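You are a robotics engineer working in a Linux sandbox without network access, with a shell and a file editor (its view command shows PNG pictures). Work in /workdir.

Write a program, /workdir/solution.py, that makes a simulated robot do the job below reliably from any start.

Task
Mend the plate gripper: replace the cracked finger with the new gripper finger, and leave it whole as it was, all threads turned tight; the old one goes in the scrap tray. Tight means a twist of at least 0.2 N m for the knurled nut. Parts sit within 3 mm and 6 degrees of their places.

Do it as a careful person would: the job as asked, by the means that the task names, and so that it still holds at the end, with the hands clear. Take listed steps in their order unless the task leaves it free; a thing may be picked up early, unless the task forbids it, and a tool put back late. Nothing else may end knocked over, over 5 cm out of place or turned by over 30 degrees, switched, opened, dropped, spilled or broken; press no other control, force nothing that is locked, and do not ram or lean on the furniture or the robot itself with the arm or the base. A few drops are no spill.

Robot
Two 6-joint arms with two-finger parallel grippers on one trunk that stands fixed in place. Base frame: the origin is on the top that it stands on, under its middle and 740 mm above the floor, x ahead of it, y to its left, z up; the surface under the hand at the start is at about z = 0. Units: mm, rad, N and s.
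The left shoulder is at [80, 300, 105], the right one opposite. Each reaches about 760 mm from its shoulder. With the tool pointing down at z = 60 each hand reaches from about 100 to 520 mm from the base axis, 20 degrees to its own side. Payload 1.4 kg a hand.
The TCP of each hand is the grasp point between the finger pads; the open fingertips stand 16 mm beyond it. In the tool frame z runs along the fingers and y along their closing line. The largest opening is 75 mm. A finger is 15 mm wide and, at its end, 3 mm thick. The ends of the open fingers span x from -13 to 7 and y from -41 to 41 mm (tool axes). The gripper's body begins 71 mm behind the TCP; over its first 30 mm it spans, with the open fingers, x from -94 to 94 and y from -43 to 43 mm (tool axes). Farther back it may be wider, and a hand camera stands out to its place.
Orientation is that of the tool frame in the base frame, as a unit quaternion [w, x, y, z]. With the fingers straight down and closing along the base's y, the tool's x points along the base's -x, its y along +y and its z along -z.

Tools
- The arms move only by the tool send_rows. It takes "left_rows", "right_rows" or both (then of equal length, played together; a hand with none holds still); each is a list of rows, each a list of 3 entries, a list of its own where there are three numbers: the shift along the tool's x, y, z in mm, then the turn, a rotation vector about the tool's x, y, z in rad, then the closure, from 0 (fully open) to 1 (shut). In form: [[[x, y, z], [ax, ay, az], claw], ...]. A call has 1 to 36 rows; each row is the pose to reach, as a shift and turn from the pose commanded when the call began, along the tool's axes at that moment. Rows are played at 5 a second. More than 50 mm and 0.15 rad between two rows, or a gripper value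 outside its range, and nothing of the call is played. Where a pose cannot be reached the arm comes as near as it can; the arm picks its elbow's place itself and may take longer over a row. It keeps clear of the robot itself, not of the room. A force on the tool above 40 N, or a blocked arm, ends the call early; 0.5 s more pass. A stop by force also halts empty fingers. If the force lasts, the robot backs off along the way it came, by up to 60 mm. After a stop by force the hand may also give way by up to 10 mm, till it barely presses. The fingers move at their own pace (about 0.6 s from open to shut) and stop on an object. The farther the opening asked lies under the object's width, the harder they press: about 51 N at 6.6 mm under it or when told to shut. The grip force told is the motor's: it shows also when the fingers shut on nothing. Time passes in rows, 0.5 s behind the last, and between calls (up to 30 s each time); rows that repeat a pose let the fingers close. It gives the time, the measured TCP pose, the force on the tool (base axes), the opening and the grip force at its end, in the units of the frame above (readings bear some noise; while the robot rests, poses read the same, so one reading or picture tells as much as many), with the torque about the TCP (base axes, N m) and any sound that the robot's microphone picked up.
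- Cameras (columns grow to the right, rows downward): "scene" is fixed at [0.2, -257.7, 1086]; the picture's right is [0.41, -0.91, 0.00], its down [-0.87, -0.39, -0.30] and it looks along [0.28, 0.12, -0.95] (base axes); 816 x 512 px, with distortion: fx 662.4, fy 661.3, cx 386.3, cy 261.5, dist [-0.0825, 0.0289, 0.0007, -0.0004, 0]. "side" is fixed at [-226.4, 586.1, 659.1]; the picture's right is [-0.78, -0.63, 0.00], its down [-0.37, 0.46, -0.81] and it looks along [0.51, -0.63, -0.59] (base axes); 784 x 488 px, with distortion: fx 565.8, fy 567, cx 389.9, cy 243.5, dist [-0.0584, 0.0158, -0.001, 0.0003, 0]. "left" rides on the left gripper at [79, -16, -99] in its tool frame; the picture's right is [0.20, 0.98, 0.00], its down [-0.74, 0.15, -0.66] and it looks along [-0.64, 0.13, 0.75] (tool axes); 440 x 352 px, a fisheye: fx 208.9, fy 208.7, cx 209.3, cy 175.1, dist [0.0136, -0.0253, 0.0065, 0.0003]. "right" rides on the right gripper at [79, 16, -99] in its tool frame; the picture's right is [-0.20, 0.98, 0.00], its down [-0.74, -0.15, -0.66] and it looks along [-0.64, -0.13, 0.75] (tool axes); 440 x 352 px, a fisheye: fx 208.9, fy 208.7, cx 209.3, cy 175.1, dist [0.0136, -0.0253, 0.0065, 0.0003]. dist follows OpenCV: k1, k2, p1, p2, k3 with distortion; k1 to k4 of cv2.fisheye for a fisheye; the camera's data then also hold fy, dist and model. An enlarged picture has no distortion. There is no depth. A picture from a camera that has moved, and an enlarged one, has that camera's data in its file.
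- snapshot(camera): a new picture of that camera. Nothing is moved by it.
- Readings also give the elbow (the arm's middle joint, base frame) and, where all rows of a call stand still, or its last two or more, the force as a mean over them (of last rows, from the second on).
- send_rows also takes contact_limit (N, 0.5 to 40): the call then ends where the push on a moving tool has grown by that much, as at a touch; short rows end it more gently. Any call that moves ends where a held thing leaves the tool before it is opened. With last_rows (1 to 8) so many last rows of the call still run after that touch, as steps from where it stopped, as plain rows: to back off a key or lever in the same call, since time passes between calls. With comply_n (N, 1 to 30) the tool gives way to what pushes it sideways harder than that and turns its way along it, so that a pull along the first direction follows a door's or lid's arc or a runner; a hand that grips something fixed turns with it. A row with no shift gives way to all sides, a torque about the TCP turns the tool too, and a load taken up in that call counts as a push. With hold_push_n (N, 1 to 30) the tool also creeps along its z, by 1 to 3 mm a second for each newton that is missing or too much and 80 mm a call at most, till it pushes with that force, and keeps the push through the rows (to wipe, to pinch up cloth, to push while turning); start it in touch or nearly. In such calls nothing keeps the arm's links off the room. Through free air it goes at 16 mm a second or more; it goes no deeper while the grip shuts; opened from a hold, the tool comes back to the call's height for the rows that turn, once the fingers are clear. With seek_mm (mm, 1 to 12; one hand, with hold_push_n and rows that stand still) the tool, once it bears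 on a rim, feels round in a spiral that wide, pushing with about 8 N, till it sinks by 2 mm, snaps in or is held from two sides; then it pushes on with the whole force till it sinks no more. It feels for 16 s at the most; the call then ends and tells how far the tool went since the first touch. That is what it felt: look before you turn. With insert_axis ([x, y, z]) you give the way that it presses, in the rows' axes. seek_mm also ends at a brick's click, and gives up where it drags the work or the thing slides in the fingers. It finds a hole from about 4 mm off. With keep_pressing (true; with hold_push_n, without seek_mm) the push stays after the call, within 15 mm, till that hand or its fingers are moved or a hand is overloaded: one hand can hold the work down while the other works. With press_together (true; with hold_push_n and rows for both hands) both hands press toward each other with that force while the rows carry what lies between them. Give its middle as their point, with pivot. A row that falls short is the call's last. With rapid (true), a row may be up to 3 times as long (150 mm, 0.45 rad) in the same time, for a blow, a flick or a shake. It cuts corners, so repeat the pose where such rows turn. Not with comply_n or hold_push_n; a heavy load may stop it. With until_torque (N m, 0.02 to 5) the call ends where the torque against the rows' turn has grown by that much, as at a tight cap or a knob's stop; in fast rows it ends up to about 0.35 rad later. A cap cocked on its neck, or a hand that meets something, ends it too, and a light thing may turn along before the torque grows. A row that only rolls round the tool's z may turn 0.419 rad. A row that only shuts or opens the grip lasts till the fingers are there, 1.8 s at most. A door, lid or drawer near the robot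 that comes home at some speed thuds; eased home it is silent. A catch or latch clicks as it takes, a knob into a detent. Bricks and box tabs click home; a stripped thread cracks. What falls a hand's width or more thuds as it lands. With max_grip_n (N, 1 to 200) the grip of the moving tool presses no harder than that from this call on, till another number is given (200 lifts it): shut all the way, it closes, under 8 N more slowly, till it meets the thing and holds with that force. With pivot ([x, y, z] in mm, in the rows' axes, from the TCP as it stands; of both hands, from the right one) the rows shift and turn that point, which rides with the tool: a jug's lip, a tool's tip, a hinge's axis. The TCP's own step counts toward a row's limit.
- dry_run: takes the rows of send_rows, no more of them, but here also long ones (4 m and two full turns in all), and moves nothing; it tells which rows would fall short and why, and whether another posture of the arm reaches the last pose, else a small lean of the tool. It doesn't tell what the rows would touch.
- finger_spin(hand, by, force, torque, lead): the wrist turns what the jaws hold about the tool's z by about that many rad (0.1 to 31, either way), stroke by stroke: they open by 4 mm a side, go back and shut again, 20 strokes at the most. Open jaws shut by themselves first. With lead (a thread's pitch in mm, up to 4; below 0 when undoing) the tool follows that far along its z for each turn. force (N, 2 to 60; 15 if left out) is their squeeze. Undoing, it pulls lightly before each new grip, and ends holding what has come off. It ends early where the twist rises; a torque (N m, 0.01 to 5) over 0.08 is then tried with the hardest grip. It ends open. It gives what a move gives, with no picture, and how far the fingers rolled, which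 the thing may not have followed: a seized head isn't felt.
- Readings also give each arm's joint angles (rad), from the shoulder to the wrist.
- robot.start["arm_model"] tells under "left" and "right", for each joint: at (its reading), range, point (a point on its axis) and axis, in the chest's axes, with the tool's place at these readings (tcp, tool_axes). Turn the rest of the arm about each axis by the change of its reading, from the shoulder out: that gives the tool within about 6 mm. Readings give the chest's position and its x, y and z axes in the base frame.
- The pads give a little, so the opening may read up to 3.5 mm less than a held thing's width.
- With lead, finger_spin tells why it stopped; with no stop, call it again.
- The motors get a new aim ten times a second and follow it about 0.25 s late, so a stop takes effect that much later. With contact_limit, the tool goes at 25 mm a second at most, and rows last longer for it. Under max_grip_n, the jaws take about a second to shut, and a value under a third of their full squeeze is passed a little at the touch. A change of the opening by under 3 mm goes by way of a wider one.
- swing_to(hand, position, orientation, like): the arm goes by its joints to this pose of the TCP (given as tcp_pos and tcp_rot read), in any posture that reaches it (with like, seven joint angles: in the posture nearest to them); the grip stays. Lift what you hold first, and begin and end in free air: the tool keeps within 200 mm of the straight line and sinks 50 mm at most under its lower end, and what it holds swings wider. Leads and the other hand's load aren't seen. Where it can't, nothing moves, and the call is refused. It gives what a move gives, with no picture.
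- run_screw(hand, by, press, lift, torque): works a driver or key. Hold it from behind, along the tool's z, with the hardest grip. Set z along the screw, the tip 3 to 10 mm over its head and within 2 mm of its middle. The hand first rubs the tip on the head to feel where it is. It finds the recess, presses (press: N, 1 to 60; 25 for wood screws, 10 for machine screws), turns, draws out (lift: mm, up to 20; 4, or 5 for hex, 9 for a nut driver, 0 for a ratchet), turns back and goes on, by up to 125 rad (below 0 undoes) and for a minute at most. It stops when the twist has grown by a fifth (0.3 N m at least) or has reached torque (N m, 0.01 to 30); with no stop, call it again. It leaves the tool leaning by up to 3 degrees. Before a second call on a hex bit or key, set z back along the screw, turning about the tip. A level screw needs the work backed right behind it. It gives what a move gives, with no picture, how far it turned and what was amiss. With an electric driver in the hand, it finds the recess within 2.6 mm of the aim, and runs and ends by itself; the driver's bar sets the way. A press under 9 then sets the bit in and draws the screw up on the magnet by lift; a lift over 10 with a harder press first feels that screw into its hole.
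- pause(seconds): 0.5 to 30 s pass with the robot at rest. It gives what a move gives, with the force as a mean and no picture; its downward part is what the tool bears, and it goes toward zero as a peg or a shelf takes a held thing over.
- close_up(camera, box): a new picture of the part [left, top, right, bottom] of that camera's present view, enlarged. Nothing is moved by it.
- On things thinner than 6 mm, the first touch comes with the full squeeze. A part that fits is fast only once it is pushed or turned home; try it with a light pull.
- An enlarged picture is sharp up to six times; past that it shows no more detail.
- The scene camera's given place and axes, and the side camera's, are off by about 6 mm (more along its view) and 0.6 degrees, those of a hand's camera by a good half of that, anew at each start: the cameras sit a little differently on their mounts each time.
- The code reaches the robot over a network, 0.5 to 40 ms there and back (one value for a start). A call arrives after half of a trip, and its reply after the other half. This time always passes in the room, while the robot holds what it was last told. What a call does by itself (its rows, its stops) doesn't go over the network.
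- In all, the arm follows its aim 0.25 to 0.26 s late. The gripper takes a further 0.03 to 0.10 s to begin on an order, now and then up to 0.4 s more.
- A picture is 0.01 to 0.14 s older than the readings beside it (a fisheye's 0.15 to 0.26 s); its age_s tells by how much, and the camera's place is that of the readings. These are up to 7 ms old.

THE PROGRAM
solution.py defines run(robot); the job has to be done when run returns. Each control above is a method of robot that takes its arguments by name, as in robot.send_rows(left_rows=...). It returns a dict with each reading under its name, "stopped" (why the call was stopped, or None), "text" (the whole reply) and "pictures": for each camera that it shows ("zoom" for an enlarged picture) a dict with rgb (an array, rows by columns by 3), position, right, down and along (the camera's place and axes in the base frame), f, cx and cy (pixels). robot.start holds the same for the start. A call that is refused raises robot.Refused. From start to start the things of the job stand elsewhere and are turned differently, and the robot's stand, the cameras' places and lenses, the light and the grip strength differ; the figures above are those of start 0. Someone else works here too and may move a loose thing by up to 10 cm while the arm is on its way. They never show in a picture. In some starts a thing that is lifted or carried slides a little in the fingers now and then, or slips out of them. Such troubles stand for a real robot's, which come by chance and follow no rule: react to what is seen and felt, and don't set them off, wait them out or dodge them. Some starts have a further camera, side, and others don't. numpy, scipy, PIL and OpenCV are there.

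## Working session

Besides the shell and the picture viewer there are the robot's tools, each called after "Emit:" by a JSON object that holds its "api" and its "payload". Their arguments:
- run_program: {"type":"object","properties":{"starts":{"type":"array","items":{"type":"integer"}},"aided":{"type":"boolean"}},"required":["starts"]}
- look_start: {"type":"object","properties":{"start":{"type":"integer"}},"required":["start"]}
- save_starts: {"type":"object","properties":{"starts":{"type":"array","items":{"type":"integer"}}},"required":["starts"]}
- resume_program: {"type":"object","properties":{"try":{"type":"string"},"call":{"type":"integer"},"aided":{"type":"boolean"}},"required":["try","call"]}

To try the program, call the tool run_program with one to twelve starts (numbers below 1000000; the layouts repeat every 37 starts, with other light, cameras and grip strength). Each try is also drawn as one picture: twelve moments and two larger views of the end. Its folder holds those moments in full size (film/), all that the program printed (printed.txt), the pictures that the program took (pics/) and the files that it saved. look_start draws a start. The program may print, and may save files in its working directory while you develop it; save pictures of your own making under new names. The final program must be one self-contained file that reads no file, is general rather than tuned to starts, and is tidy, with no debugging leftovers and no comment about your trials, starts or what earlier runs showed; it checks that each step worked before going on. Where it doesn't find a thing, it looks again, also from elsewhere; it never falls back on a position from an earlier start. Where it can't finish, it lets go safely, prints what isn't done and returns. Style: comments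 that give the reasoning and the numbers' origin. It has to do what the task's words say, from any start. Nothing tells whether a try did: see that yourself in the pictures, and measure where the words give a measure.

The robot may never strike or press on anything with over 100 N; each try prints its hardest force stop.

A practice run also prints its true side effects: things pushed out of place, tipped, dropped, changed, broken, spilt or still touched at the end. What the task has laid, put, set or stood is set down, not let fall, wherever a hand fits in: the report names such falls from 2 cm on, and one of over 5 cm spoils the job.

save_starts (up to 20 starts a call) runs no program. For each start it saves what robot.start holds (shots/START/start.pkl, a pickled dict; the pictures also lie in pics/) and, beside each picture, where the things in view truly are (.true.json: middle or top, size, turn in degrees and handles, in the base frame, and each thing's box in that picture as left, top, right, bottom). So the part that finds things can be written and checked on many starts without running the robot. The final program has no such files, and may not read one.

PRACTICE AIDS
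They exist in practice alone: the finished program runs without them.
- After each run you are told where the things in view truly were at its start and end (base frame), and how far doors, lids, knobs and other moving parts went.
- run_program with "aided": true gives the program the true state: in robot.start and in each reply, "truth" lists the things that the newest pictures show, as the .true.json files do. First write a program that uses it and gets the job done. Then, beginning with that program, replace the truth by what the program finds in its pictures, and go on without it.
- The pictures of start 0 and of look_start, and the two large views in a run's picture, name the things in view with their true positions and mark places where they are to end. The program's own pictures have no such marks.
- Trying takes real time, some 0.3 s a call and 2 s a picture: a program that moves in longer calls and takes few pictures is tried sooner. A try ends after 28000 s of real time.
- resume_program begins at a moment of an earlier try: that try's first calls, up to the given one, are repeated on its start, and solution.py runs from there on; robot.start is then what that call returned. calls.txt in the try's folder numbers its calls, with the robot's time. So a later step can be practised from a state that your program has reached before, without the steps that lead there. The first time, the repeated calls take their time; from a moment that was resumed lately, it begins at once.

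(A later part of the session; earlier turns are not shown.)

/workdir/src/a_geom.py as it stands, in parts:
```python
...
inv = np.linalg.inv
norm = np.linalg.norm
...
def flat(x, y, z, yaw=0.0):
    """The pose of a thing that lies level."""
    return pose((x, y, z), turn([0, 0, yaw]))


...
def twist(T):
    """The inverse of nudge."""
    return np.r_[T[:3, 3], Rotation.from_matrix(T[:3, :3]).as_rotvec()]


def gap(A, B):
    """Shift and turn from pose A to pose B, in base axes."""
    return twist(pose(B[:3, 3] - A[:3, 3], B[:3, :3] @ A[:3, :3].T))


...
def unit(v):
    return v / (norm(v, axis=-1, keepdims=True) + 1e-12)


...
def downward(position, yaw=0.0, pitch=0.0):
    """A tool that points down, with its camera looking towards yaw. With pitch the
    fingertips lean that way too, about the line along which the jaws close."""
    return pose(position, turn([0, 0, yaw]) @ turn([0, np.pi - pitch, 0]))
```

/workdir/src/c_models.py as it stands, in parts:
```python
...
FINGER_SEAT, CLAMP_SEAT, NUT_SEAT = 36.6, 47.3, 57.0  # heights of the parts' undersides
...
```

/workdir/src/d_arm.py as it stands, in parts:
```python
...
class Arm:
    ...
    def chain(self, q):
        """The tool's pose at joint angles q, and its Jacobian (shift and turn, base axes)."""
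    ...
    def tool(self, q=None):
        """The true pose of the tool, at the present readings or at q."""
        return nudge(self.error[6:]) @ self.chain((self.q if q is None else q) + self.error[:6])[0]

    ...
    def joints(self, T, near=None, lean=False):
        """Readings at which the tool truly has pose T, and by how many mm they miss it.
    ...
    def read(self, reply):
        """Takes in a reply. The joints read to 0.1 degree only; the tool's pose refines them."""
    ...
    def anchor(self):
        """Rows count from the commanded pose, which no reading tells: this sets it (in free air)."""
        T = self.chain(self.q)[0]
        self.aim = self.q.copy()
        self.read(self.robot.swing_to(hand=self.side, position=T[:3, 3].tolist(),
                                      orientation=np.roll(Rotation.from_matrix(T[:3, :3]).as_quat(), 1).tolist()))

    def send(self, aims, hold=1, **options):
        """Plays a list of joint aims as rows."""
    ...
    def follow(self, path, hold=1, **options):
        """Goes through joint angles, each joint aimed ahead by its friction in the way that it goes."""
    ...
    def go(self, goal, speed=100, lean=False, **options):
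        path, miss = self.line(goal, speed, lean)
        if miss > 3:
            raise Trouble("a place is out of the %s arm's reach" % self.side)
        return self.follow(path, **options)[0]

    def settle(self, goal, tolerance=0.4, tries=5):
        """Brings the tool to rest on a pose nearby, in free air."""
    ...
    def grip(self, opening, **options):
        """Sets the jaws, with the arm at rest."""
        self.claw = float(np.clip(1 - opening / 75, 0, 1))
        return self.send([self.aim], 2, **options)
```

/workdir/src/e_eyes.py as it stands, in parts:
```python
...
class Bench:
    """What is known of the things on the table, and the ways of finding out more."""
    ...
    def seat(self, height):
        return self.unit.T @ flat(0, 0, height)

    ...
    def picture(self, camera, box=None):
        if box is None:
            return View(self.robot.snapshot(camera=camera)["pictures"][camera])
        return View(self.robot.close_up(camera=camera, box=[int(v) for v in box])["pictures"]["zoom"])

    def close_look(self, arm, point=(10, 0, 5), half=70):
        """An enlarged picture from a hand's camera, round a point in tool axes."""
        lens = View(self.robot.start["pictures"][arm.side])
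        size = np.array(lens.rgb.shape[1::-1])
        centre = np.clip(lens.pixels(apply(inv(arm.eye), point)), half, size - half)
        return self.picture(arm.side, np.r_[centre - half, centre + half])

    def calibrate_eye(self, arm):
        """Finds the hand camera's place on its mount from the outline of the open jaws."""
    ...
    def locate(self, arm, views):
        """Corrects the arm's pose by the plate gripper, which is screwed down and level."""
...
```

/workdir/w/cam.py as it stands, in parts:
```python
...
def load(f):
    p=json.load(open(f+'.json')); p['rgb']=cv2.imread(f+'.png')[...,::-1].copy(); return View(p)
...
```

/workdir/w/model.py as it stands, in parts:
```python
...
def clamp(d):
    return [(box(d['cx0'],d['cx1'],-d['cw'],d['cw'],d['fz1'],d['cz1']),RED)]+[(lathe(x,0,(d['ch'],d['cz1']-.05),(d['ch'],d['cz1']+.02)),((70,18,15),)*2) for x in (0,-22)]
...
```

```bash
cd /workdir && cat src/d_arm.py src/e_eyes.py w/x3.py w/devhook.py w/build.sh
```

```text
# ---------------------------------------------------------------- an arm

# How far each joint stays behind its aim on account of friction, going up and going down (rad).
# These are means over long free moves; each arm refines them as it goes.
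FRICTION = np.array([[0.006, 0.020, 0.013, 0.014, 0.016, 0.014],
                     [-0.006, -0.021, -0.021, -0.014, -0.015, -0.013]])
JOINTS = [0, 1, 3, 4, 5, 6]  # the third of the seven readings is no joint on this arm
LEVER = np.array([1, 1, 1, 150, 150, 150])  # weighs a turn as the shift that it makes 150 mm away


class Arm:
    """Moves one hand to true poses, although its joints rub and its readings are off.

    Friction: every joint is aimed beyond its goal by as much as it stays behind.
    Readings: the true pose is that of the joints plus an offset each, on a base that is
    shifted a little. A Kalman filter learns these twelve numbers from the hand's camera.
    """

    def __init__(self, robot, side):
        self.robot, self.side = robot, side
        model, chest = robot.start["arm_model"][side], np.array(robot.start["chest position"])
        self.zero = np.array(model["at"])[JOINTS]
        self.points = np.array(model["point"])[JOINTS] + chest
        self.axes = unit(np.array(model["axis"])[JOINTS])
        self.zero_tool = pose(model["tcp"] + chest, Rotation.from_matrix(np.array(model["tool_axes"]).T).as_matrix())
        # Room at the stops for the friction's lead; the elbow is straight at 0.24 and is kept bent.
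        self.low, self.high = np.array(model["range"])[JOINTS].T + [[0.035], [-0.035]]
        self.low[2] = 0.55
        self.friction = FRICTION.copy()
        self.error = np.zeros(12)
        self.doubt = np.diag(np.r_[[0.04] * 6, 8, 8, 2, 0.005, 0.005, 0.015] ** 2)
        self.claw = 0.0
        self.read(robot.start)
        self.aim = None  # the joint angles of the commanded pose, where that is known
        given = View(robot.start["pictures"][side]).pose
        self.eye = inv(self.read_tool) @ given  # the camera's pose in tool axes

    # -- kinematics

    def chain(self, q):
        """The tool's pose at joint angles q, and its Jacobian (shift and turn, base axes)."""
        T, points, axes = np.eye(4), [], []
        for point, axis, angle in zip(self.points, self.axes, q - self.zero):
            points.append(apply(T, point))
            axes.append(T[:3, :3] @ axis)
            R = cv2.Rodrigues(axis * angle)[0]
            T = T @ pose(point - R @ point, R)
        T = T @ self.zero_tool
        return T, np.c_[np.cross(axes, T[:3, 3] - points), axes].T

    def tool(self, q=None):
        """The true pose of the tool, at the present readings or at q."""
        return nudge(self.error[6:]) @ self.chain((self.q if q is None else q) + self.error[:6])[0]

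    def camera(self):
        return self.tool() @ self.eye

    def joints(self, T, near=None, lean=False):
        """Readings at which the tool truly has pose T, and by how many mm they miss it.
        With lean, the tool may tilt as far as the reach needs."""
        goal = inv(nudge(self.error[6:])) @ T
        weight = np.array([1, 1, 1, 3, 3, 150]) if lean else LEVER
        start = np.clip(self.q if near is None else near, self.low + 1e-6, self.high - 1e-6)
        fit = least_squares(lambda q: weight * gap(goal, self.chain(q + self.error[:6])[0]), start,
                            lambda q: weight[:, None] * self.chain(q + self.error[:6])[1],
                            bounds=(self.low, self.high), xtol=1e-6, max_nfev=40)
        return fit.x, norm(fit.fun[[0, 1, 2, 5]] if lean else fit.fun)

    def read(self, reply):
        """Takes in a reply. The joints read to 0.1 degree only; the tool's pose refines them."""
        side = self.side
        self.read_tool = pose(reply[side + "_tcp_pos"],
                              Rotation.from_quat(np.roll(reply[side + "_tcp_rot"], -1)).as_matrix())
        q = np.array(reply[side + "_joint angles"])[JOINTS]
        T, J = self.chain(q)
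        weight = 1 / np.array([0.12] * 3 + [0.001] * 3)
        A = np.vstack([weight[:, None] * J, np.eye(6) / 0.0006])
        self.q = q + np.linalg.lstsq(A, np.r_[weight * gap(T, self.read_tool), np.zeros(6)], rcond=None)[0]
        self.opening = reply[side + "_gripper_width"]
        self.force = np.array(reply[side + "_contact_force"])
        self.torque = np.array(reply[side + "_torque"])

    def learn(self, tool, noise):
        """Takes in a true pose of the tool that was seen, with its covariance (base axes)."""
        # The gears have about 0.2 degree of play, so a part of each offset is new every time.
        self.doubt[:6, :6] += np.eye(6) * 0.003 ** 2
        now = self.tool()
        H = np.c_[self.chain(self.q + self.error[:6])[1], np.eye(6)]
        H[:3, 9:] = np.cross(np.eye(3), now[:3, 3]).T
        gain = self.doubt @ H.T @ inv(H @ self.doubt @ H.T + noise)
        self.error += gain @ gap(now, tool)
        self.doubt -= gain @ H @ self.doubt

    # -- motion

    def anchor(self):
        """Rows count from the commanded pose, which no reading tells: this sets it (in free air)."""
        T = self.chain(self.q)[0]
        self.aim = self.q.copy()
        self.read(self.robot.swing_to(hand=self.side, position=T[:3, 3].tolist(),
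                                      orientation=np.roll(Rotation.from_matrix(T[:3, :3]).as_quat(), 1).tolist()))

    def send(self, aims, hold=1, **options):
        """Plays a list of joint aims as rows."""
        poses, last = [], self.aim
        for aim in aims:  # a row may be 50 mm and 0.15 rad long
            step = gap(self.chain(last)[0], self.chain(aim)[0])
            n = int(max(norm(step[:3]) / 42, norm(step[3:]) / 0.135)) + 1
            poses += [last + (aim - last) * (i + 1) / n for i in range(n)]
            last = aim
        poses += [last] * hold
        while poses:
            part, poses = poses[:36], poses[36:]
            back = inv(self.chain(self.aim)[0])
            steps = [twist(back @ self.chain(q)[0]) for q in part]
            rows = [[s[:3].tolist(), s[3:].tolist(), self.claw] for s in steps]
            reply = self.robot.send_rows(**{self.side + "_rows": rows}, **options)
            self.read(reply)
            self.aim = part[-1]
            if reply["stopped"]:
                self.aim = self.q.copy()
                return reply["stopped"]
        return None

    def follow(self, path, hold=1, **options):
        """Goes through joint angles, each joint aimed ahead by its friction in the way that it goes."""
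        aims, lead, last = [], self.aim - self.q, self.q
        start, way = self.q, np.zeros(6)
        for k, q in enumerate(path):
            moving = np.abs(q - last) > 0.0004
            way = np.where(moving, np.sign(q - last), way)
            lead = np.where(way > 0, self.friction[0], np.where(way < 0, self.friction[1], self.friction.mean(0)))
            if k == 0:  # take up the friction first, so that all joints set off together
                aims.append(last + lead)
            aims.append(q + lead)
            last = np.where(moving, q, last)
        stopped = self.send(aims, hold, **options)
        return stopped, way

    def line(self, goal, speed, lean=False):
        """Joint angles along the straight line to a pose, one set for each row."""
        start = self.tool()
        step = gap(start, goal)
        n = int(max(norm(step[:3]) / (speed * 0.2), norm(step[3:]) / 0.11)) + 1
        path, q = [], self.q
        for i in range(1, n + 1):
            q, miss = self.joints(moved(start, step * i / n), q, lean)
            path.append(q)
        return path, miss

    def go(self, goal, speed=100, lean=False, **options):
        path, miss = self.line(goal, speed, lean)
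        if miss > 3:
            raise Trouble("a place is out of the %s arm's reach" % self.side)
        return self.follow(path, **options)[0]

    def settle(self, goal, tolerance=0.4, tries=5):
        """Brings the tool to rest on a pose nearby, in free air."""
        target = self.joints(goal)[0]
        for _ in range(tries):
            off = gap(self.tool(), goal)
            if norm(off[:3]) < tolerance and norm(off[3:]) < 0.015 * tolerance:
                break
            before = self.q
            _, way = self.follow([target])
            went = (self.q - before) * way
            for j in np.flatnonzero(way):
                row, lag = int(way[j] < 0), self.aim[j] - self.q[j]
                if went[j] > 0.001 or abs(lag) > abs(self.friction[row, j]):
                    self.friction[row, j] += 0.8 * (lag - self.friction[row, j])
        return gap(self.tool(), goal)

    def grip(self, opening, **options):
        """Sets the jaws, with the arm at rest."""
        self.claw = float(np.clip(1 - opening / 75, 0, 1))
        return self.send([self.aim], 2, **options)


# ---------------------------------------------------------------- looking

UP = np.array([0.0, 0.0, 1.0])


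def spots(view, colour, size, most):
    """The pixels at which a patch of that colour, about size px wide, is likeliest."""
    def chroma(rgb):
        tone = np.log(np.asarray(rgb, np.float32) + DARK_LEVEL)
        return tone - 0.7 * tone.mean(-1, keepdims=True)  # brightness counts less than hue

    like = np.exp(-(norm(chroma(view.rgb) - chroma(colour), axis=-1) / 0.35) ** 2)
    like = cv2.GaussianBlur(like, (0, 0), max(0.8, size / 3))
    width = 2 * int(max(size, 6)) + 1
    rows, columns = np.nonzero((like >= cv2.dilate(like, np.ones((width, width)))) & (like > 0.1))
    order = np.argsort(-like[rows, columns])[:most]
    return np.c_[columns, rows][order]


def on_level(view, camera, uv, height):
    """Where the rays of these pixels meet a level plane; camera is the camera's true pose."""
    rays = view.rays(uv) @ camera[:3, :3].T
    return camera[:3, 3] + rays * ((height - camera[2, 3]) / np.minimum(rays[:, 2:], -1e-3))


class Thing:
    """A shape with its pose in the base frame, or in the tool's while a hand holds it."""

    def __init__(self, name, solids, spacing=2.0):
        self.name, self.shape = name, Shape(solids, spacing)
        self.T, self.holder = None, None

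    def where(self):
        return self.T if self.holder is None else self.holder.tool() @ self.T


class Bench:
    """What is known of the things on the table, and the ways of finding out more."""

    def __init__(self, robot):
        self.robot = robot
        self.arms = [Arm(robot, "right"), Arm(robot, "left")]
        self.unit = Thing("plate gripper", unit_solids(), 3.0)
        self.nut = Thing("knurled nut", nut_solids())
        self.clamp = Thing("clamp", clamp_solids())
        self.old = Thing("cracked finger", finger_solids(BROWN))
        self.new = Thing("new finger", finger_solids(BLUE))
        self.things = [self.unit, self.nut, self.clamp, self.old, self.new]
        self.scene = View(robot.start["pictures"]["scene"])
        self.overhead = self.scene.pose

    def seat(self, height):
        return self.unit.T @ flat(0, 0, height)

    def around(self, camera, subject, arm=None):
        """What may hide the subject or lie behind it, in camera axes."""
        back = inv(camera)
        others = [(t.shape, back @ t.where()) for t in self.things if t is not subject and t.T is not None]
        if arm:
            others.append((Shape(jaw_solids(arm.opening) + PALM, 50), inv(arm.eye)))
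        return others

    def picture(self, camera, box=None):
        if box is None:
            return View(self.robot.snapshot(camera=camera)["pictures"][camera])
        return View(self.robot.close_up(camera=camera, box=[int(v) for v in box])["pictures"]["zoom"])

    def close_look(self, arm, point=(10, 0, 5), half=70):
        """An enlarged picture from a hand's camera, round a point in tool axes."""
        lens = View(self.robot.start["pictures"][arm.side])
        size = np.array(lens.rgb.shape[1::-1])
        centre = np.clip(lens.pixels(apply(inv(arm.eye), point)), half, size - half)
        return self.picture(arm.side, np.r_[centre - half, centre + half])

    def calibrate_eye(self, arm):
        """Finds the hand camera's place on its mount from the outline of the open jaws."""
        view = self.close_look(arm, (0, 0, 0), 95)
        given = inv(arm.eye)
        jaws, palm = Shape(jaw_solids(75), 2), [(Shape(PALM, 50), given)]
        guess = slide(Outline(view, jaws, given, palm, -given[:3, 2]), given, 0.06)
        fit = Fit([view], jaws, guess, given, [3.5] * 3 + [0.004] * 3, palm, -given[:3, 2])
        if fit.share < 0.5:
            return False
        arm.eye = inv(fit.T)
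        return True

    def locate(self, arm, views):
        """Corrects the arm's pose by the plate gripper, which is screwed down and level."""
        for angle in (0.04, 0.16):
            camera = arm.camera()
            prior = inv(camera) @ self.unit.T
            others, up = self.around(camera, self.unit, arm), prior[:3, 2]
            outline = Outline(views[0], self.unit.shape, prior, others, up)
            if len(outline.points) < 200:
                return False
            wide = angle > 0.1
            if not wide and np.trace(arm.doubt[:6, :6]) > 0.06 ** 2:
                continue
            guess = slide(outline, prior, angle, *([(-0.08, 0, 0.08), (0.93, 1, 1.07)] if wide else []))
            fit = Fit(views, self.unit.shape, guess, prior, [20] * 3 + [0.1] * 3, others, up)
            if fit.share > 0.55:
                tool = self.unit.T @ inv(fit.T) @ inv(arm.eye)
                G = np.kron(np.eye(2), self.unit.T[:3, :3])
                G[:3, 3:] = G[:3, :3] @ np.cross(np.eye(3), apply(inv(self.unit.T), tool[:3, 3])).T
                noise = G @ inv(fit.info + np.eye(6) * 1e-3) @ G.T + np.diag([0.1 ** 2] * 3 + [0.001 ** 2] * 3)
                arm.learn(tool, noise)
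                return True
        return False

def rel(b,a,tag):
    d=gap(downward((0,0,0)),inv(b.unit.T)@a.tool()); print(tag,'U',d[:3],np.degrees(d[3:]),'w',a.opening,'F',a.force,'M',a.torque,'lag',((a.aim-a.q)*1e3).round())
def begin(robot):
    b=Bench(robot); a=b.arms[0]
    b.unit.T=flat(318,-58,0); b.nut.T=b.seat(NUT_SEAT); b.clamp.T=b.seat(CLAMP_SEAT); b.old.T=b.seat(FINGER_SEAT)
    a.anchor(); a.go(downward([300,-290,130])); b.calibrate_eye(a)
    U=b.unit.T
    a.go(U@downward([-20,0,125]),hold=2); b.locate(a,[b.picture(a.side)]); rel(b,a,'first')
    a.go(U@downward([0,0,100])); a.grip(45); a.settle(U@downward([0,0,100]),1); b.locate(a,[b.picture(a.side)]); rel(b,a,'hover')
    a.go(U@downward([0,0,76]),40); a.settle(U@downward([0,0,76]),.7); b.locate(a,[b.picture(a.side),b.close_look(a)]); rel(b,a,'down')
    a.settle(U@downward([0,0,76]),.7); rel(b,a,'down')
    a.grip(0); rel(b,a,'grip')
    b.locate(a,[b.picture(a.side),b.close_look(a)]); rel(b,a,'grip')
    return b,a
def run(robot):
    b,a=begin(robot)
    for i in range(3):
        r=robot.finger_spin(hand='right',by=-12,force=30,lead=-1.0); a.read(r); rel(b,a,'spun')
        print([t for t in r['truth'] if 'nut' in t['name']] if 'truth' in r else '')
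        robot.pause(seconds=.5)
        b.locate(a,[b.picture(a.side),b.close_look(a)]); rel(b,a,'spun')
        r=robot.close_up(camera='side',box=[350,205,430,265]); print([(t['centre'],t['yaw']) for t in r['truth'] if 'nut' in t['name']])

# ======== dev hooks (not part of the final program)
import pickle as _pk, time as _time, traceback as _tb
np.set_printoptions(linewidth=200,suppress=True,precision=2)
_N=[0]; _LOG=[]; _QUIET=[False]
def _overlay(fit,scale=2):
    ims=[];k=0
    for o in fit.outlines:
        im=cv2.resize(o.view.rgb[...,::-1],None,fx=scale,fy=scale,interpolation=cv2.INTER_CUBIC)
        for p,g in zip(o.view.pixels(apply(fit.T,o.points)),fit.good[k:k+len(o.points)]):
            cv2.circle(im,tuple(np.round(((p+.5)*scale-.5)*16).astype(int)),14,(0,255,0) if g else (255,0,255),-1,cv2.LINE_AA,4)
        k+=len(o.points); ims.append(im)
    H=max(i.shape[0] for i in ims)
    return np.hstack([np.pad(i,((0,H-i.shape[0]),(0,0),(0,0))) for i in ims])
_fit0=Fit.__init__
def _fit(self,views,shape,T,prior,*a,**k):
    _fit0(self,views,shape,T,prior,*a,**k)
    if _QUIET[0]: return
    _N[0]+=1; d=twist(inv(prior)@self.T)
    print(f'   fit{_N[0]:03d} n={len(shape.points)} share {self.share:.2f} cnt {self.count} d',d[:3].round(1),np.degrees(d[3:]).round(1))
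    if self.outlines: cv2.imwrite(f'fit{_N[0]:03d}.jpg',_overlay(self))
Fit.__init__=_fit
class _Rec:
    def __init__(s,robot): s._r=robot; s.start=robot.start; s.Refused=robot.Refused; _LOG.append(('start',{},robot.start)); s.clock=0
    def __getattr__(s,n):
        def call(**k):
            try: r=getattr(s._r,n)(**k)
            except s.Refused as e:
                print('   REFUSED',n,e); _LOG.append((n,k,('refused',str(e)))); raise
            _LOG.append((n,k,r)); s.clock=r.get('clock',s.clock)
            if n not in('snapshot','close_up','dry_run'):
                extra=[l for l in r['text'].split('\n') if not l.startswith(('clock','left_','right_','chest','left joints','right joints'))]
                if extra or r['stopped']: print(f'   [{len(_LOG)-1} {n} t={s.clock}]',r['stopped'],extra)
            return r
        return call
_run0=run
def run(robot):
    try: _run0(_Rec(robot))
    finally: _pk.dump(_LOG,open('log.pkl','wb'))
#!/bin/bash
# usage: w/build.sh extra.py...  -> solution.py = src/*.py + extras
cd /workdir; cat src/[a-z]_*.py "$@" > solution.py; python3 -c "import ast;ast.parse(open('solution.py').read())"
```

```bash
cd /workdir && ls runs/010_start0 runs/010_start0/pics runs/010_start0/film; cat runs/010_start0/calls.txt | cut -c1-200; python3 - <<'E'
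import pickle
L=pickle.load(open('runs/010_start0/log.pkl','rb'))
for i,(n,k,r) in enumerate(L):
    if n=='finger_spin': print(i,k); print(r['text'])
E
```

```text
runs/010_start0:
calls.txt
film
film.png
fit001.jpg
fit002.jpg
fit003.jpg
fit004.jpg
fit005.jpg
fit006.jpg
fit007.jpg
fit008.jpg
log.pkl
pics
printed.txt
solution.py

runs/010_start0/film:
00_0s.png
01_7s.png
02_7s.png
03_12s.png
04_17s.png
05_17s.png
06_66s.png
07_66s.png
08_103s.png
09_149s.png
10_149s.png
11_151s.png

runs/010_start0/pics:
000_left.json
000_left.png
000_right.json
000_right.png
000_scene.json
000_scene.png
000_side.json
000_side.png
003_zoom.json
003_zoom.png
006_right.json
006_right.png
014_right.json
014_right.png
020_right.json
020_right.png
021_zoom.json
021_zoom.png
023_right.json
023_right.png
024_zoom.json
024_zoom.png
028_right.json
028_right.png
029_zoom.json
029_zoom.png
030_zoom.json
030_zoom.png
034_right.json
034_right.png
035_zoom.json
035_zoom.png
036_zoom.json
036_zoom.png
040_right.json
040_right.png
041_zoom.json
041_zoom.png
042_zoom.json
042_zoom.png
1 0.9 s swing_to
2 2.9 s send_rows
3 2.9 s close_up
4 6.6 s send_rows
5 6.6 s snapshot
6 8.4 s send_rows
7 9.7 s send_rows
8 10.9 s send_rows
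9 12.0 s send_rows
10 13.1 s send_rows
11 14.2 s send_rows
12 14.2 s snapshot
13 16.0 s send_rows
14 17.1 s send_rows
15 18.3 s send_rows
16 19.4 s send_rows
17 19.4 s snapshot
18 19.4 s close_up
19 21.0 s send_rows
20 21.1 s snapshot
21 21.1 s close_up
22 65.8 s finger_spin
23 66.9 s pause
24 66.9 s snapshot
25 66.9 s close_up
26 67.2 s close_up
27 102.8 s finger_spin
28 103.8 s pause
29 103.9 s snapshot
30 103.9 s close_up
31 104.2 s close_up
32 149.1 s finger_spin
33 150.2 s pause
34 150.2 s snapshot
35 150.2 s close_up
36 150.6 s close_up
22 {'hand': 'right', 'by': -12, 'force': 30, 'lead': -1.0}
clock: 65.8
left_tcp_pos: [398.1, 293.0, 113.7]
left_tcp_rot: [-0.004, -0.003, 1.0, -0.007]
left_contact_force: [0.8, 0.6, 0.1]
left_mean force: [0.09, 0.05, 0.05]
left_torque: [0.01, 0.0, -0.01]
left_gripper_width: 75.1
left_grip_force: 0.1
left_joint angles: [0.012, 0.438, 0.0, 1.335, 1.377, 1.557, 0.016]
left_elbow: [189.6, 298.5, 343.9]
right_tcp_pos: [305.3, -64.0, 66.2]
right_tcp_rot: [-0.025, -0.521, 0.853, 0.006]
right_contact_force: [-0.9, 0.4, -0.9]
right_mean force: [-0.96, -0.25, -0.32]
right_torque: [-0.01, 0.02, 0.1]
right_gripper_width: 75.1
right_grip_force: 0.1
right_joint angles: [0.794, 0.487, 0.0, 1.459, 1.241, 1.546, -0.305]
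right_elbow: [163.2, -200.0, 337.3]
chest position: [0.1, -0.0, 104.8]
chest axes: [[1.0, 0.0, 0.0], [0.0, 1.0, 0.0], [0.0, 0.0, 1.0]]
fingers rolled: -0.105
strokes: 2
stopped: it turns too hard, or the strokes slip, at about 1.09 N m
27 {'hand': 'right', 'by': -12, 'force': 30, 'lead': -1.0}
clock: 102.8
left_tcp_pos: [398.1, 293.1, 113.7]
left_tcp_rot: [-0.004, -0.003, 1.0, -0.007]
left_contact_force: [-1.0, -0.1, 0.2]
left_mean force: [-0.02, -0.01, -0.01]
left_torque: [-0.02, -0.03, -0.01]
left_gripper_width: 75.1
left_grip_force: 0.1
left_joint angles: [0.012, 0.438, 0.0, 1.335, 1.377, 1.557, 0.016]
left_elbow: [189.6, 298.5, 343.9]
right_tcp_pos: [307.8, -71.4, 64.8]
right_tcp_rot: [0.016, 0.781, -0.625, -0.009]
right_contact_force: [-1.6, -2.1, -1.0]
right_mean force: [-1.55, -2.4, -0.78]
right_torque: [0.06, 0.01, 0.06]
right_gripper_width: 75.1
right_grip_force: 0.1
right_joint angles: [0.843, 0.393, 0.0, 1.593, 1.189, 1.555, -0.951]
right_elbow: [140.7, -208.5, 353.0]
chest position: [0.1, -0.0, 104.8]
chest axes: [[1.0, 0.0, 0.0], [0.0, 1.0, 0.0], [0.0, 0.0, 1.0]]
fingers rolled: -0.07
strokes: 2
stopped: it turns too hard, or the strokes slip, at about 1.46 N m
32 {'hand': 'right', 'by': -12, 'force': 30, 'lead': -1.0}
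clock: 149.1
left_tcp_pos: [398.1, 293.1, 113.7]
left_tcp_rot: [-0.004, -0.003, 1.0, -0.006]
left_contact_force: [0.0, 0.6, 0.5]
left_mean force: [-0.05, -0.08, -0.27]
left_torque: [0.0, 0.01, -0.05]
left_gripper_width: 75.1
left_grip_force: 0.0
left_joint angles: [0.012, 0.438, 0.0, 1.335, 1.377, 1.557, 0.016]
left_elbow: [189.6, 298.5, 343.9]
right_tcp_pos: [313.6, -72.8, 48.3]
right_tcp_rot: [-0.001, 0.99, -0.138, -0.002]
right_contact_force: [0.6, 1.9, 2.6]
right_mean force: [0.56, -0.02, 2.28]
right_torque: [0.19, -0.04, 0.21]
right_gripper_width: 30.8
right_grip_force: 50.1
right_joint angles: [0.845, 0.22, 0.0, 1.887, 1.033, 1.567, -2.019]
right_elbow: [110.5, -244.5, 360.9]
chest position: [0.1, -0.0, 104.8]
chest axes: [[1.0, 0.0, 0.0], [0.0, 1.0, 0.0], [0.0, 0.0, 1.0]]
fingers rolled: 0.0
strokes: 1
stopped: the grip shut on nothing
```

```bash
cd /workdir && cat > w/x4.py <<'E'

def truth(r,name='nut'):
    return [(t['centre'],t['yaw'],t['tilt']) for t in r.get('truth',[]) if name in t['name']]
def last(): return _LOG[-1][2]
def rel(b,a,tag):
    X=inv(b.unit.T)@a.tool(); R=X[:3,:3]
    yaw=np.arctan2(-R[1,0],-R[0,0])
    print(tag,'U',X[:3,3],'lean',np.degrees(R[:2,2]),'yaw %.1f'%np.degrees(yaw),'w',a.opening,'F',a.force,'M',a.torque,'lag',((a.aim-a.q)*1e3).round(),truth(last())[-1:])
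def arc(a,U,z0,z1,y0,y1,**k):
    n=int(abs(y1-y0)/0.12)+1; q=a.q; path=[]
    for s in np.linspace(0,1,n+1)[1:]:
        q,miss=a.joints(U@downward([0,0,z0+(z1-z0)*s],y0+(y1-y0)*s),q); path.append(q)
        if miss>1: print('miss',miss)
    return a.follow(path,**k)
def begin(robot):
    b=Bench(robot); a=b.arms[0]
    b.unit.T=flat(318,-58,0); b.nut.T=b.seat(NUT_SEAT); b.clamp.T=b.seat(CLAMP_SEAT); b.old.T=b.seat(FINGER_SEAT)
    a.anchor(); a.go(downward([300,-290,130])); b.calibrate_eye(a)
    U=b.unit.T
    a.go(U@downward([-20,0,125]),hold=2); b.locate(a,[b.picture(a.side)]); rel(b,a,'first')
    a.grip(45)
    return b,a
def run(robot):
    b,a=begin(robot); U=b.unit.T
    y0,y1=-0.7,1.9
    a.go(U@downward([0,0,100],y0),hold=2); b.locate(a,[b.picture(a.side)]); rel(b,a,'hover')
    a.go(U@downward([0,0,76],y0),40); a.settle(U@downward([0,0,76],y0),1); b.locate(a,[b.picture(a.side)]); rel(b,a,'down')
    a.grip(0); rel(b,a,'grip')
    ys=[y0,y0+.06,y0+.12,y0+.2,y0+.4,y0+1,y0+1.8,y1]
    for p,q in zip(ys,ys[1:]):
        arc(a,U,76,76,p,q); rel(b,a,'turn')
    a.grip(45); rel(b,a,'open'); b.locate(a,[b.picture(a.side)]); rel(b,a,'open')
    for i in range(3):
        arc(a,U,76,76,y1,y0); rel(b,a,'back')
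        a.grip(0); rel(b,a,'grip')
        arc(a,U,76,76,y0,y1); rel(b,a,'turn')
        a.grip(45); rel(b,a,'open')
    robot.close_up(camera='side',box=[350,205,430,265]); print(truth(last()))
E
w/build.sh w/x4.py w/devhook.py
```

```text
(no output)
```

Emit:
{"api": "run_program", "payload": {"starts": [0], "aided": true}}

```text
start 0: the program ran to its end; ended at 70 s after 34 calls; force stops 0; side effects: none; picture: runs/011_start0/film.png
truly, at the start (base frame, mm): gripper finger middle [257.0, 58.0, 42.0], turned 90.0 degrees; finger clamp middle [307.0, 58.0, 52.0], turned -90.0 degrees; gripper finger middle [261.0, -190.0, 23.0], turned -122.0 degrees; finger clamp middle [307.0, -58.0, 52.0], turned -90.0 degrees; knurled nut middle [318.0, 58.0, 65.0], turned -90.0 degrees; knurled nut middle [318.0, -58.0, 65.0], turned -90.0 degrees; cracked finger middle [257.0, -58.0, 42.0], turned -90.0 degrees; scrap top [319.0, 237.0, 4.0], turned -120.0 degrees; scrap tray middle [319.0, 237.0, 15.0], turned -120.0 degrees; leaflet middle [559.0, -326.0, 133.0], turned -80.0 degrees; spares rest middle [262.0, -191.0, 9.0], turned -122.0 degrees
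truly, at the end (base frame, mm): gripper finger middle [257.0, 58.0, 42.0], turned 90.0 degrees; finger clamp middle [307.0, 58.0, 52.0], turned -90.0 degrees; gripper finger middle [261.0, -190.0, 23.0], turned -122.0 degrees; finger clamp middle [307.0, -58.0, 52.0], turned -90.0 degrees; knurled nut middle [318.0, 58.0, 65.0], turned -90.0 degrees; knurled nut middle [318.0, -58.0, 67.0], turned 143.0 degrees; cracked finger middle [257.0, -58.0, 42.0], turned -90.0 degrees; scrap top [319.0, 237.0, 4.0], turned -120.0 degrees; scrap tray middle [319.0, 237.0, 15.0], turned -120.0 degrees; spares rest middle [262.0, -191.0, 9.0], turned -122.0 degrees; leaflet middle [559.0, -326.0, 133.0], turned -80.0 degrees
  0.01] yaw 107.9 w 45.3 F [ 0.2 -0.9 -0.1] M [-0.03  0.03  0.01] lag [ 10. -23.  19. -21. -10. -26.] [([318.0, -58.0, 66.0], 57.0, 0)]
   fit005 n=3722 share 0.74 cnt 606 d [-0.4 -1.4  0.4] [0.2 0.3 0.3]
open U [-0.5   0.43 76.22] lean [-0.2  -0.16] yaw 107.7 w 45.3 F [ 0.2 -0.9 -0.1] M [-0.03  0.03  0.01] lag [ 10. -23.  19. -21. -10. -26.] [([318.0, -58.0, 66.0], 57.0, 0)]
back U [ 0.26 -1.5  76.12] lean [-0.08 -0.35] yaw -39.8 w 45.3 F [4.5 5.6 1.7] M [-0.02  0.14  0.05] lag [ -5. -24.  19. -20.  11.  20.] [([318.0, -58.0, 66.0], 57.0, 0)]
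grip U [ 1.37 -0.49 76.11] lean [ 0.16 -0.09] yaw -40.3 w 25.8 F [6.6 4.9 2.2] M [-0.13  0.11  0.04] lag [ -5. -23.  17. -13.  13.  12.] [([318.0, -58.0, 66.0], 57.0, 0)]
turn U [-0.96  1.15 77.03] lean [-0.22  0.43] yaw 108.7 w 25.2 F [7.5 7.  3.7] M [-0.4   0.3  -0.08] lag [  6. -19.  17. -15.  -7. -16.] [([318.0, -58.0, 66.0], -154.0, 0)]
open U [-1.03  1.14 77.07] lean [-0.31  0.41] yaw 109.1 w 44.1 F [3.6 2.9 0.3] M [-0.09 -0.03 -0.09] lag [  6. -19.  17. -16.  -6.  -9.] [([318.0, -58.0, 66.0], -154.0, 0)]
back U [ 0.52 -1.12 75.04] lean [-0.18 -0.45] yaw -39.8 w 44.1 F [6.6 5.1 1.2] M [0.02 0.11 0.06] lag [ -6. -29.  21. -20.  11.  20.] [([318.0, -58.0, 66.0], -154.0, 0)]
grip U [ 1.4  -0.27 74.78] lean [ 0.01 -0.3 ] yaw -40.3 w 26.0 F [5.1 4.  1.2] M [-0.1  -0.01  0.1 ] lag [ -6. -28.  19. -14.  11.  11.] [([318.0, -58.0, 66.0], -154.0, 0)]
turn U [-0.98  1.19 75.68] lean [-0.28  0.32] yaw 108.2 w 26.0 F [5.6 5.9 2.5] M [-0.22 -0.08 -0.1 ] lag [  6. -23.  17. -13.  -8. -24.] [([318.0, -58.0, 67.0], -5.0, 0)]
open U [-0.67  1.38 75.39] lean [-0.21  0.37] yaw 109.0 w 44.4 F [6.1 4.6 2.4] M [-0.11  0.04 -0.07] lag [  5. -21.  13. -10.  -8. -12.] [([318.0, -58.0, 67.0], -5.0, 0)]
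back U [ 0.6  -1.51 74.59] lean [-0.16 -0.44] yaw -39.7 w 44.4 F [6.  5.8 1.8] M [0.  0.1 0.1] lag [ -5. -28.  18. -17.  11.  23.] [([318.0, -58.0, 67.0], -5.0, 0)]
grip U [ 1.57 -0.54 74.62] lean [ 0.04 -0.28] yaw -40.3 w 25.6 F [6.2 5.4 1. ] M [-0.06 -0.01  0.11] lag [ -5. -27.  18. -13.  11.  12.] [([318.0, -58.0, 67.0], -5.0, 0)]
turn U [-1.05  1.47 75.73] lean [-0.31  0.31] yaw 108.2 w 25.6 F [4.5 5.7 1.8] M [ 0.14 -0.31 -0.09] lag [  5. -24.  19. -14.  -7. -26.] [([318.0, -58.0, 67.0], 143.0, 0)]
open U [-1.32  0.58 75.64] lean [-0.27  0.34] yaw 109.3 w 44.7 F [6.  5.7 2.4] M [-0.09  0.03 -0.12] lag [  5. -17.   8. -10.  -8.  -7.] [([318.0, -58.0, 67.0], 143.0, 0)]
[([318.0, 58.0, 65.0], -90.0, 0), ([318.0, -58.0, 67.0], 143.0, 0)]
```

```bash
cd /workdir && head -22 runs/011_start0/printed.txt | cut -c1-220; python3 - <<'E'
import pickle
L=pickle.load(open('runs/011_start0/log.pkl','rb'))
print(L[-1][2]['truth'])
E
```

```text
   fit001 n=1216 share 0.98 cnt 131 d [ 2.8 -2.3 -2.4] [ 0.5  0.  -0.2]
   fit002 n=3722 share 0.80 cnt 705 d [ -5.1 -12.7   1.4] [-2.3  2.3 -4.5]
first U [-22.39   7.62 123.32] lean [1.62 2.62] yaw 4.7 w 74.9 F [-6.5 -6.5 -3.7] M [ 0.03 -0.08  0.06] lag [  6.  18. -22.  13.  -3.  18.] [([318.0, -58.0, 65.0], -90.0, 0)]
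   fit003 n=3722 share 0.82 cnt 575 d [ 4.6  0.2 -0.4] [ 0.2 -0.5 -0.2]
hover U [-3.4   1.16 98.94] lean [-0.39 -0.3 ] yaw -39.9 w 44.9 F [5.1 4.5 1.2] M [0.01 0.15 0.03] lag [-10. -26.  15. -12.  12.  10.] [([318.0, -58.0, 65.0], -90.0, 0)]
   fit004 n=3722 share 0.78 cnt 500 d [-0.2  0.1  0.2] [-0.1 -0.1  0.1]
down U [ 0.62  0.45 76.02] lean [0.03 0.12] yaw -40.2 w 44.9 F [5.5 6.1 2.5] M [0.   0.11 0.03] lag [ -7. -22.  15. -13.  16.  13.] [([318.0, -58.0, 65.0], -90.0, 0)]
grip U [ 0.45 -0.03 75.86] lean [-0.03  0.11] yaw -40.2 w 25.4 F [6.9 4.9 3.2] M [-0.41  0.32  0.1 ] lag [ -6. -21.  13. -13.  16.  13.] [([318.0, -58.0, 65.0], -90.0, 0)]
turn U [-1.7   1.06 75.81] lean [-0.25 -0.23] yaw -36.9 w 25.4 F [-7.6 -5.6 -0.5] M [ 0.22 -0.15 -0.2 ] lag [  1.  18. -19.   8.  15. -22.] [([318.0, -58.0, 65.0], -87.0, 0)]
turn U [-0.37  0.7  75.93] lean [-0.35  0.2 ] yaw -34.2 w 25.4 F [-7.2 -5.   0.1] M [-0.44 -0.1  -0.15] lag [ -6.  19. -22. -15.  -9. -28.] [([318.0, -58.0, 65.0], -84.0, 0)]
turn U [-1.59  0.9  75.99] lean [-0.32 -0.12] yaw -29.3 w 25.4 F [-5.5 -3.8 -0.1] M [ 0.02  0.07 -0.13] lag [  3.  19. -21.   9.  17. -27.] [([318.0, -58.0, 65.0], -79.0, 0)]
turn U [-1.8   0.93 76.13] lean [-0.43 -0.09] yaw -17.8 w 25.4 F [-8.3 -5.5 -0.3] M [ 0.1  -0.03 -0.12] lag [  3.  18. -19.   7.  19. -26.] [([318.0, -58.0, 66.0], -68.0, 0)]
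turn U [-1.44 -0.07 76.54] lean [-0.42 -0.14] yaw 16.7 w 25.4 F [-7.9 -5.2  0. ] M [-0.22 -0.13 -0.12] lag [  6.  18. -18.   5.  18. -21.] [([318.0, -58.0, 66.0], -33.0, 0)]
turn U [-1.28 -0.47 77.17] lean [-0.1  -0.17] yaw 62.6 w 25.4 F [6.7 6.5 3.5] M [ 0.    0.3  -0.09] lag [  5. -20.  16. -20.  15. -22.] [([318.0, -58.0, 66.0], 13.0, 0)]
turn U [-0.97 -0.8  76.83] lean [-0.38  0.13] yaw 107.8 w 25.3 F [5.1 4.6 2.5] M [ 0.23 -0.27 -0.12] lag [  9. -21.  18. -20.  -9. -27.] [([318.0, -58.0, 66.0], 58.0, 0)]
open U [-0.66 -1.05 76.72] lean [-0.38  0.01] yaw 107.9 w 45.3 F [ 0.2 -0.9 -0.1] M [-0.03  0.03  0.01] lag [ 10. -23.  19. -21. -10. -26.] [([318.0, -58.0, 66.0], 57.0, 0)]
   fit005 n=3722 share 0.74 cnt 606 d [-0.4 -1.4  0.4] [0.2 0.3 0.3]
open U [-0.5   0.43 76.22] lean [-0.2  -0.16] yaw 107.7 w 45.3 F [ 0.2 -0.9 -0.1] M [-0.03  0.03  0.01] lag [ 10. -23.  19. -21. -10. -26.] [([318.0, -58.0, 66.0], 57.0, 0)]
back U [ 0.26 -1.5  76.12] lean [-0.08 -0.35] yaw -39.8 w 45.3 F [4.5 5.6 1.7] M [-0.02  0.14  0.05] lag [ -5. -24.  19. -20.  11.  20.] [([318.0, -58.0, 66.0], 57.0, 0)]
grip U [ 1.37 -0.49 76.11] lean [ 0.16 -0.09] yaw -40.3 w 25.8 F [6.6 4.9 2.2] M [-0.13  0.11  0.04] lag [ -5. -23.  17. -13.  13.  12.] [([318.0, -58.0, 66.0], 57.0, 0)]
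turn U [-0.96  1.15 77.03] lean [-0.22  0.43] yaw 108.7 w 25.2 F [7.5 7.  3.7] M [-0.4   0.3  -0.08] lag [  6. -19.  17. -15.  -7. -16.] [([318.0, -58.0, 66.0], -154.0, 0)]
open U [-1.03  1.14 77.07] lean [-0.31  0.41] yaw 109.1 w 44.1 F [3.6 2.9 0.3] M [-0.09 -0.03 -0.09] lag [  6. -19.  17. -16.  -6.  -9.] [([318.0, -58.0, 66.0], -154.0, 0)]
[{'name': 'gripper finger', 'centre': [257.0, 58.0, 42.0], 'size': [24.0, 147.0, 11.0], 'yaw': 90.0, 'tilt': 180, 'foot_top_z': [36.0, 47.0]}, {'name': 'finger clamp', 'centre': [307.0, 58.0, 52.0], 'size': [26.0, 44.0, 10.0], 'yaw': -90.0, 'tilt': 0, 'foot_top_z': [47.0, 57.0]}, {'name': 'gripper finger', 'centre': [261.0, -190.0, 23.0], 'size': [24.0, 147.0, 11.0], 'yaw': -122.0, 'tilt': 0, 'foot_top_z': [17.0, 28.0]}, {'name': 'finger clamp', 'centre': [307.0, -58.0, 52.0], 'size': [26.0, 44.0, 10.0], 'yaw': -90.0, 'tilt': 0, 'foot_top_z': [47.0, 57.0]}, {'name': 'knurled nut', 'centre': [318.0, 58.0, 65.0], 'size': [27.0, 27.0, 17.0], 'yaw': -90.0, 'tilt': 0, 'foot_top_z': [57.0, 74.0]}, {'name': 'knurled nut', 'centre': [318.0, -58.0, 67.0], 'size': [27.0, 27.0, 17.0], 'yaw': 143.0, 'tilt': 0, 'foot_top_z': [59.0, 76.0]}, {'name': 'cracked finger', 'centre': [257.0, -58.0, 42.0], 'size': [24.0, 147.0, 11.0], 'yaw': -90.0, 'tilt': 0, 'foot_top_z': [36.0, 47.0]}, {'name': 'scrap', 'top': [319.0, 237.0, 4.0], 'size': [104.0, 184.0], 'yaw': -120.0}, {'name': 'scrap tray', 'centre': [319.0, 237.0, 15.0], 'size': [110.0, 190.0, 30.0], 'yaw': -120.0, 'tilt': 0, 'foot_top_z': [0.0, 30.0]}, {'name': 'spares rest', 'centre': [262.0, -191.0, 9.0], 'size': [60.0, 150.0, 17.0], 'yaw': -122.0, 'tilt': 0, 'foot_top_z': [0.0, 17.0]}, {'name': 'leaflet', 'centre': [559.0, -326.0, 133.0], 'size': [420.0, 193.0, 265.0], 'yaw': -80.0, 'tilt': 0,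 'foot_top_z': [0.0, 265.0]}]
```

```bash
cd /workdir && python3 - <<'E'
import re
s=open('src/d_arm.py').read()
old=s[s.index('    def send(self'):s.index('    def follow(self')]
new='''    def send(self, aims, hold=1, rapid=False, **options):
        """Plays a list of joint aims as rows."""
        longest = np.array([42, 0.135]) * (3 if rapid else 1)  # a row may be 50 mm and 0.15 rad long
        if rapid:
            options["rapid"] = True
        poses, last = [], self.aim
        for aim in aims:
            step = gap(self.chain(last)[0], self.chain(aim)[0])
            n = int(max([norm(step[:3]), norm(step[3:])] / longest)) + 1
            poses += [last + (aim - last) * (i + 1) / n for i in range(n)]
            last = aim
        poses += [last] * hold
        while poses:
            part, poses = poses[:36], poses[36:]
            back = inv(self.chain(self.aim)[0])
            steps = [twist(back @ self.chain(q)[0]) for q in part]
            rows = [[s[:3].tolist(), s[3:].tolist(), self.claw] for s in steps]
            reply = self.robot.send_rows(**{self.side + "_rows": rows}, **options)
            self.read(reply)
            self.aim = part[-1]
            if reply["stopped"]:
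                self.aim = self.q.copy()
                return reply["stopped"]
        return None

'''
open('src/d_arm.py','w').write(s.replace(old,new))
E
cat > w/xlib.py <<'E'

def truth(r,name='nut'):
    return [(t['centre'],t['yaw'],t['tilt']) for t in r.get('truth',[]) if name in t['name']]
def last(): return _LOG[-1][2]
def rel(b,a,tag,name='nut'):
    X=inv(b.unit.T)@a.tool(); R=X[:3,:3]
    yaw=np.arctan2(-R[1,0],-R[0,0])
    print(tag,'t%.0f'%last().get('clock',0),'U',X[:3,3],'lean',np.degrees(R[:2,2]),'yaw %.1f'%np.degrees(yaw),'w',a.opening,'F',a.force,'M',a.torque,'lag',((a.aim-a.q)*1e3).round(),truth(last(),name)[-1:])
def height(b,a): return a.tool()[2,3]
def arc(a,U,z0,z1,y0,y1,pace=0.12,**k):
    n=int(abs(y1-y0)/pace)+1; q=a.q; path=[]
    for s in np.linspace(0,1,n+1)[1:]:
        q,miss=a.joints(U@downward([0,0,z0+(z1-z0)*s],y0+(y1-y0)*s),q); path.append(q)
        if miss>1: print('miss',miss)
    return a.follow(path,rapid=pace>0.13,**k)
def begin(robot):
    b=Bench(robot); a=b.arms[0]
    b.unit.T=flat(318,-58,0); b.nut.T=b.seat(NUT_SEAT); b.clamp.T=b.seat(CLAMP_SEAT); b.old.T=b.seat(FINGER_SEAT)
    a.anchor(); a.go(downward([300,-290,130])); b.calibrate_eye(a)
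    U=b.unit.T
    a.go(U@downward([-20,0,125]),hold=2); b.locate(a,[b.picture(a.side)]); rel(b,a,'first')
    a.grip(45)
    return b,a
def dump(b,name):
    rb=b.robot; b.robot=None
    for a in b.arms: a.robot=None
    _pk.dump(dict(arms=[a.__dict__ for a in b.arms],things=[(t.T,None if t.holder is None else t.holder.side) for t in b.things],start=rb.start),open(name,'wb'))
    b.robot=rb
    for a in b.arms: a.robot=rb
    print('dumped',name,'at call',sum(1 for l in _LOG[1:]))
def restore(robot,name):
    d=_pk.load(open(name,'rb')); robot.start=d['start']; b=Bench(robot)
    for a,s in zip(b.arms,d['arms']): a.__dict__.update(s); a.robot=robot
    for t,(T,h) in zip(b.things,d['things']): t.T=T; t.holder=None if h is None else [a for a in b.arms if a.side==h][0]
    return b
E
cat > w/x5.py <<'E'
def run(robot):
    b,a=begin(robot); U=b.unit.T
    y0,y1=-1.0,2.3
    a.go(U@downward([0,0,100],y0),hold=2); b.locate(a,[b.picture(a.side)]); rel(b,a,'hover')
    z=75.5
    a.go(U@downward([0,0,z],y0),40); b.locate(a,[b.picture(a.side)]); rel(b,a,'down')
    for i in range(30):
        a.grip(0); rel(b,a,'grip'); h=height(b,a)
        arc(a,U,z+4,z+4.5,y0,y1,0.3); rel(b,a,'turn'); z+=(y1-y0)/2/np.pi
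        if height(b,a)-h>2.5:
            a.go(U@downward([0,0,z+9],y1),40); rel(b,a,'pull')
            if height(b,a)-h>6: break
        a.grip(42)
        arc(a,U,z,z,y1,y0,0.3); rel(b,a,'back')
    a.go(U@downward([0,0,z+25],y1),40); rel(b,a,'lift')
    arc(a,U,z+25,z+25,y1,0,0.3,hold=2); rel(b,a,'lift')
    b.nut.T=None; b.locate(a,[b.picture(a.side),b.close_look(a)]); rel(b,a,'lift')
    robot.close_up(camera='side',box=[350,190,430,250]); print(truth(last()))
    dump(b,'state1.pkl')
E
w/build.sh w/xlib.py w/x5.py w/devhook.py
```

```text
(no output)
```

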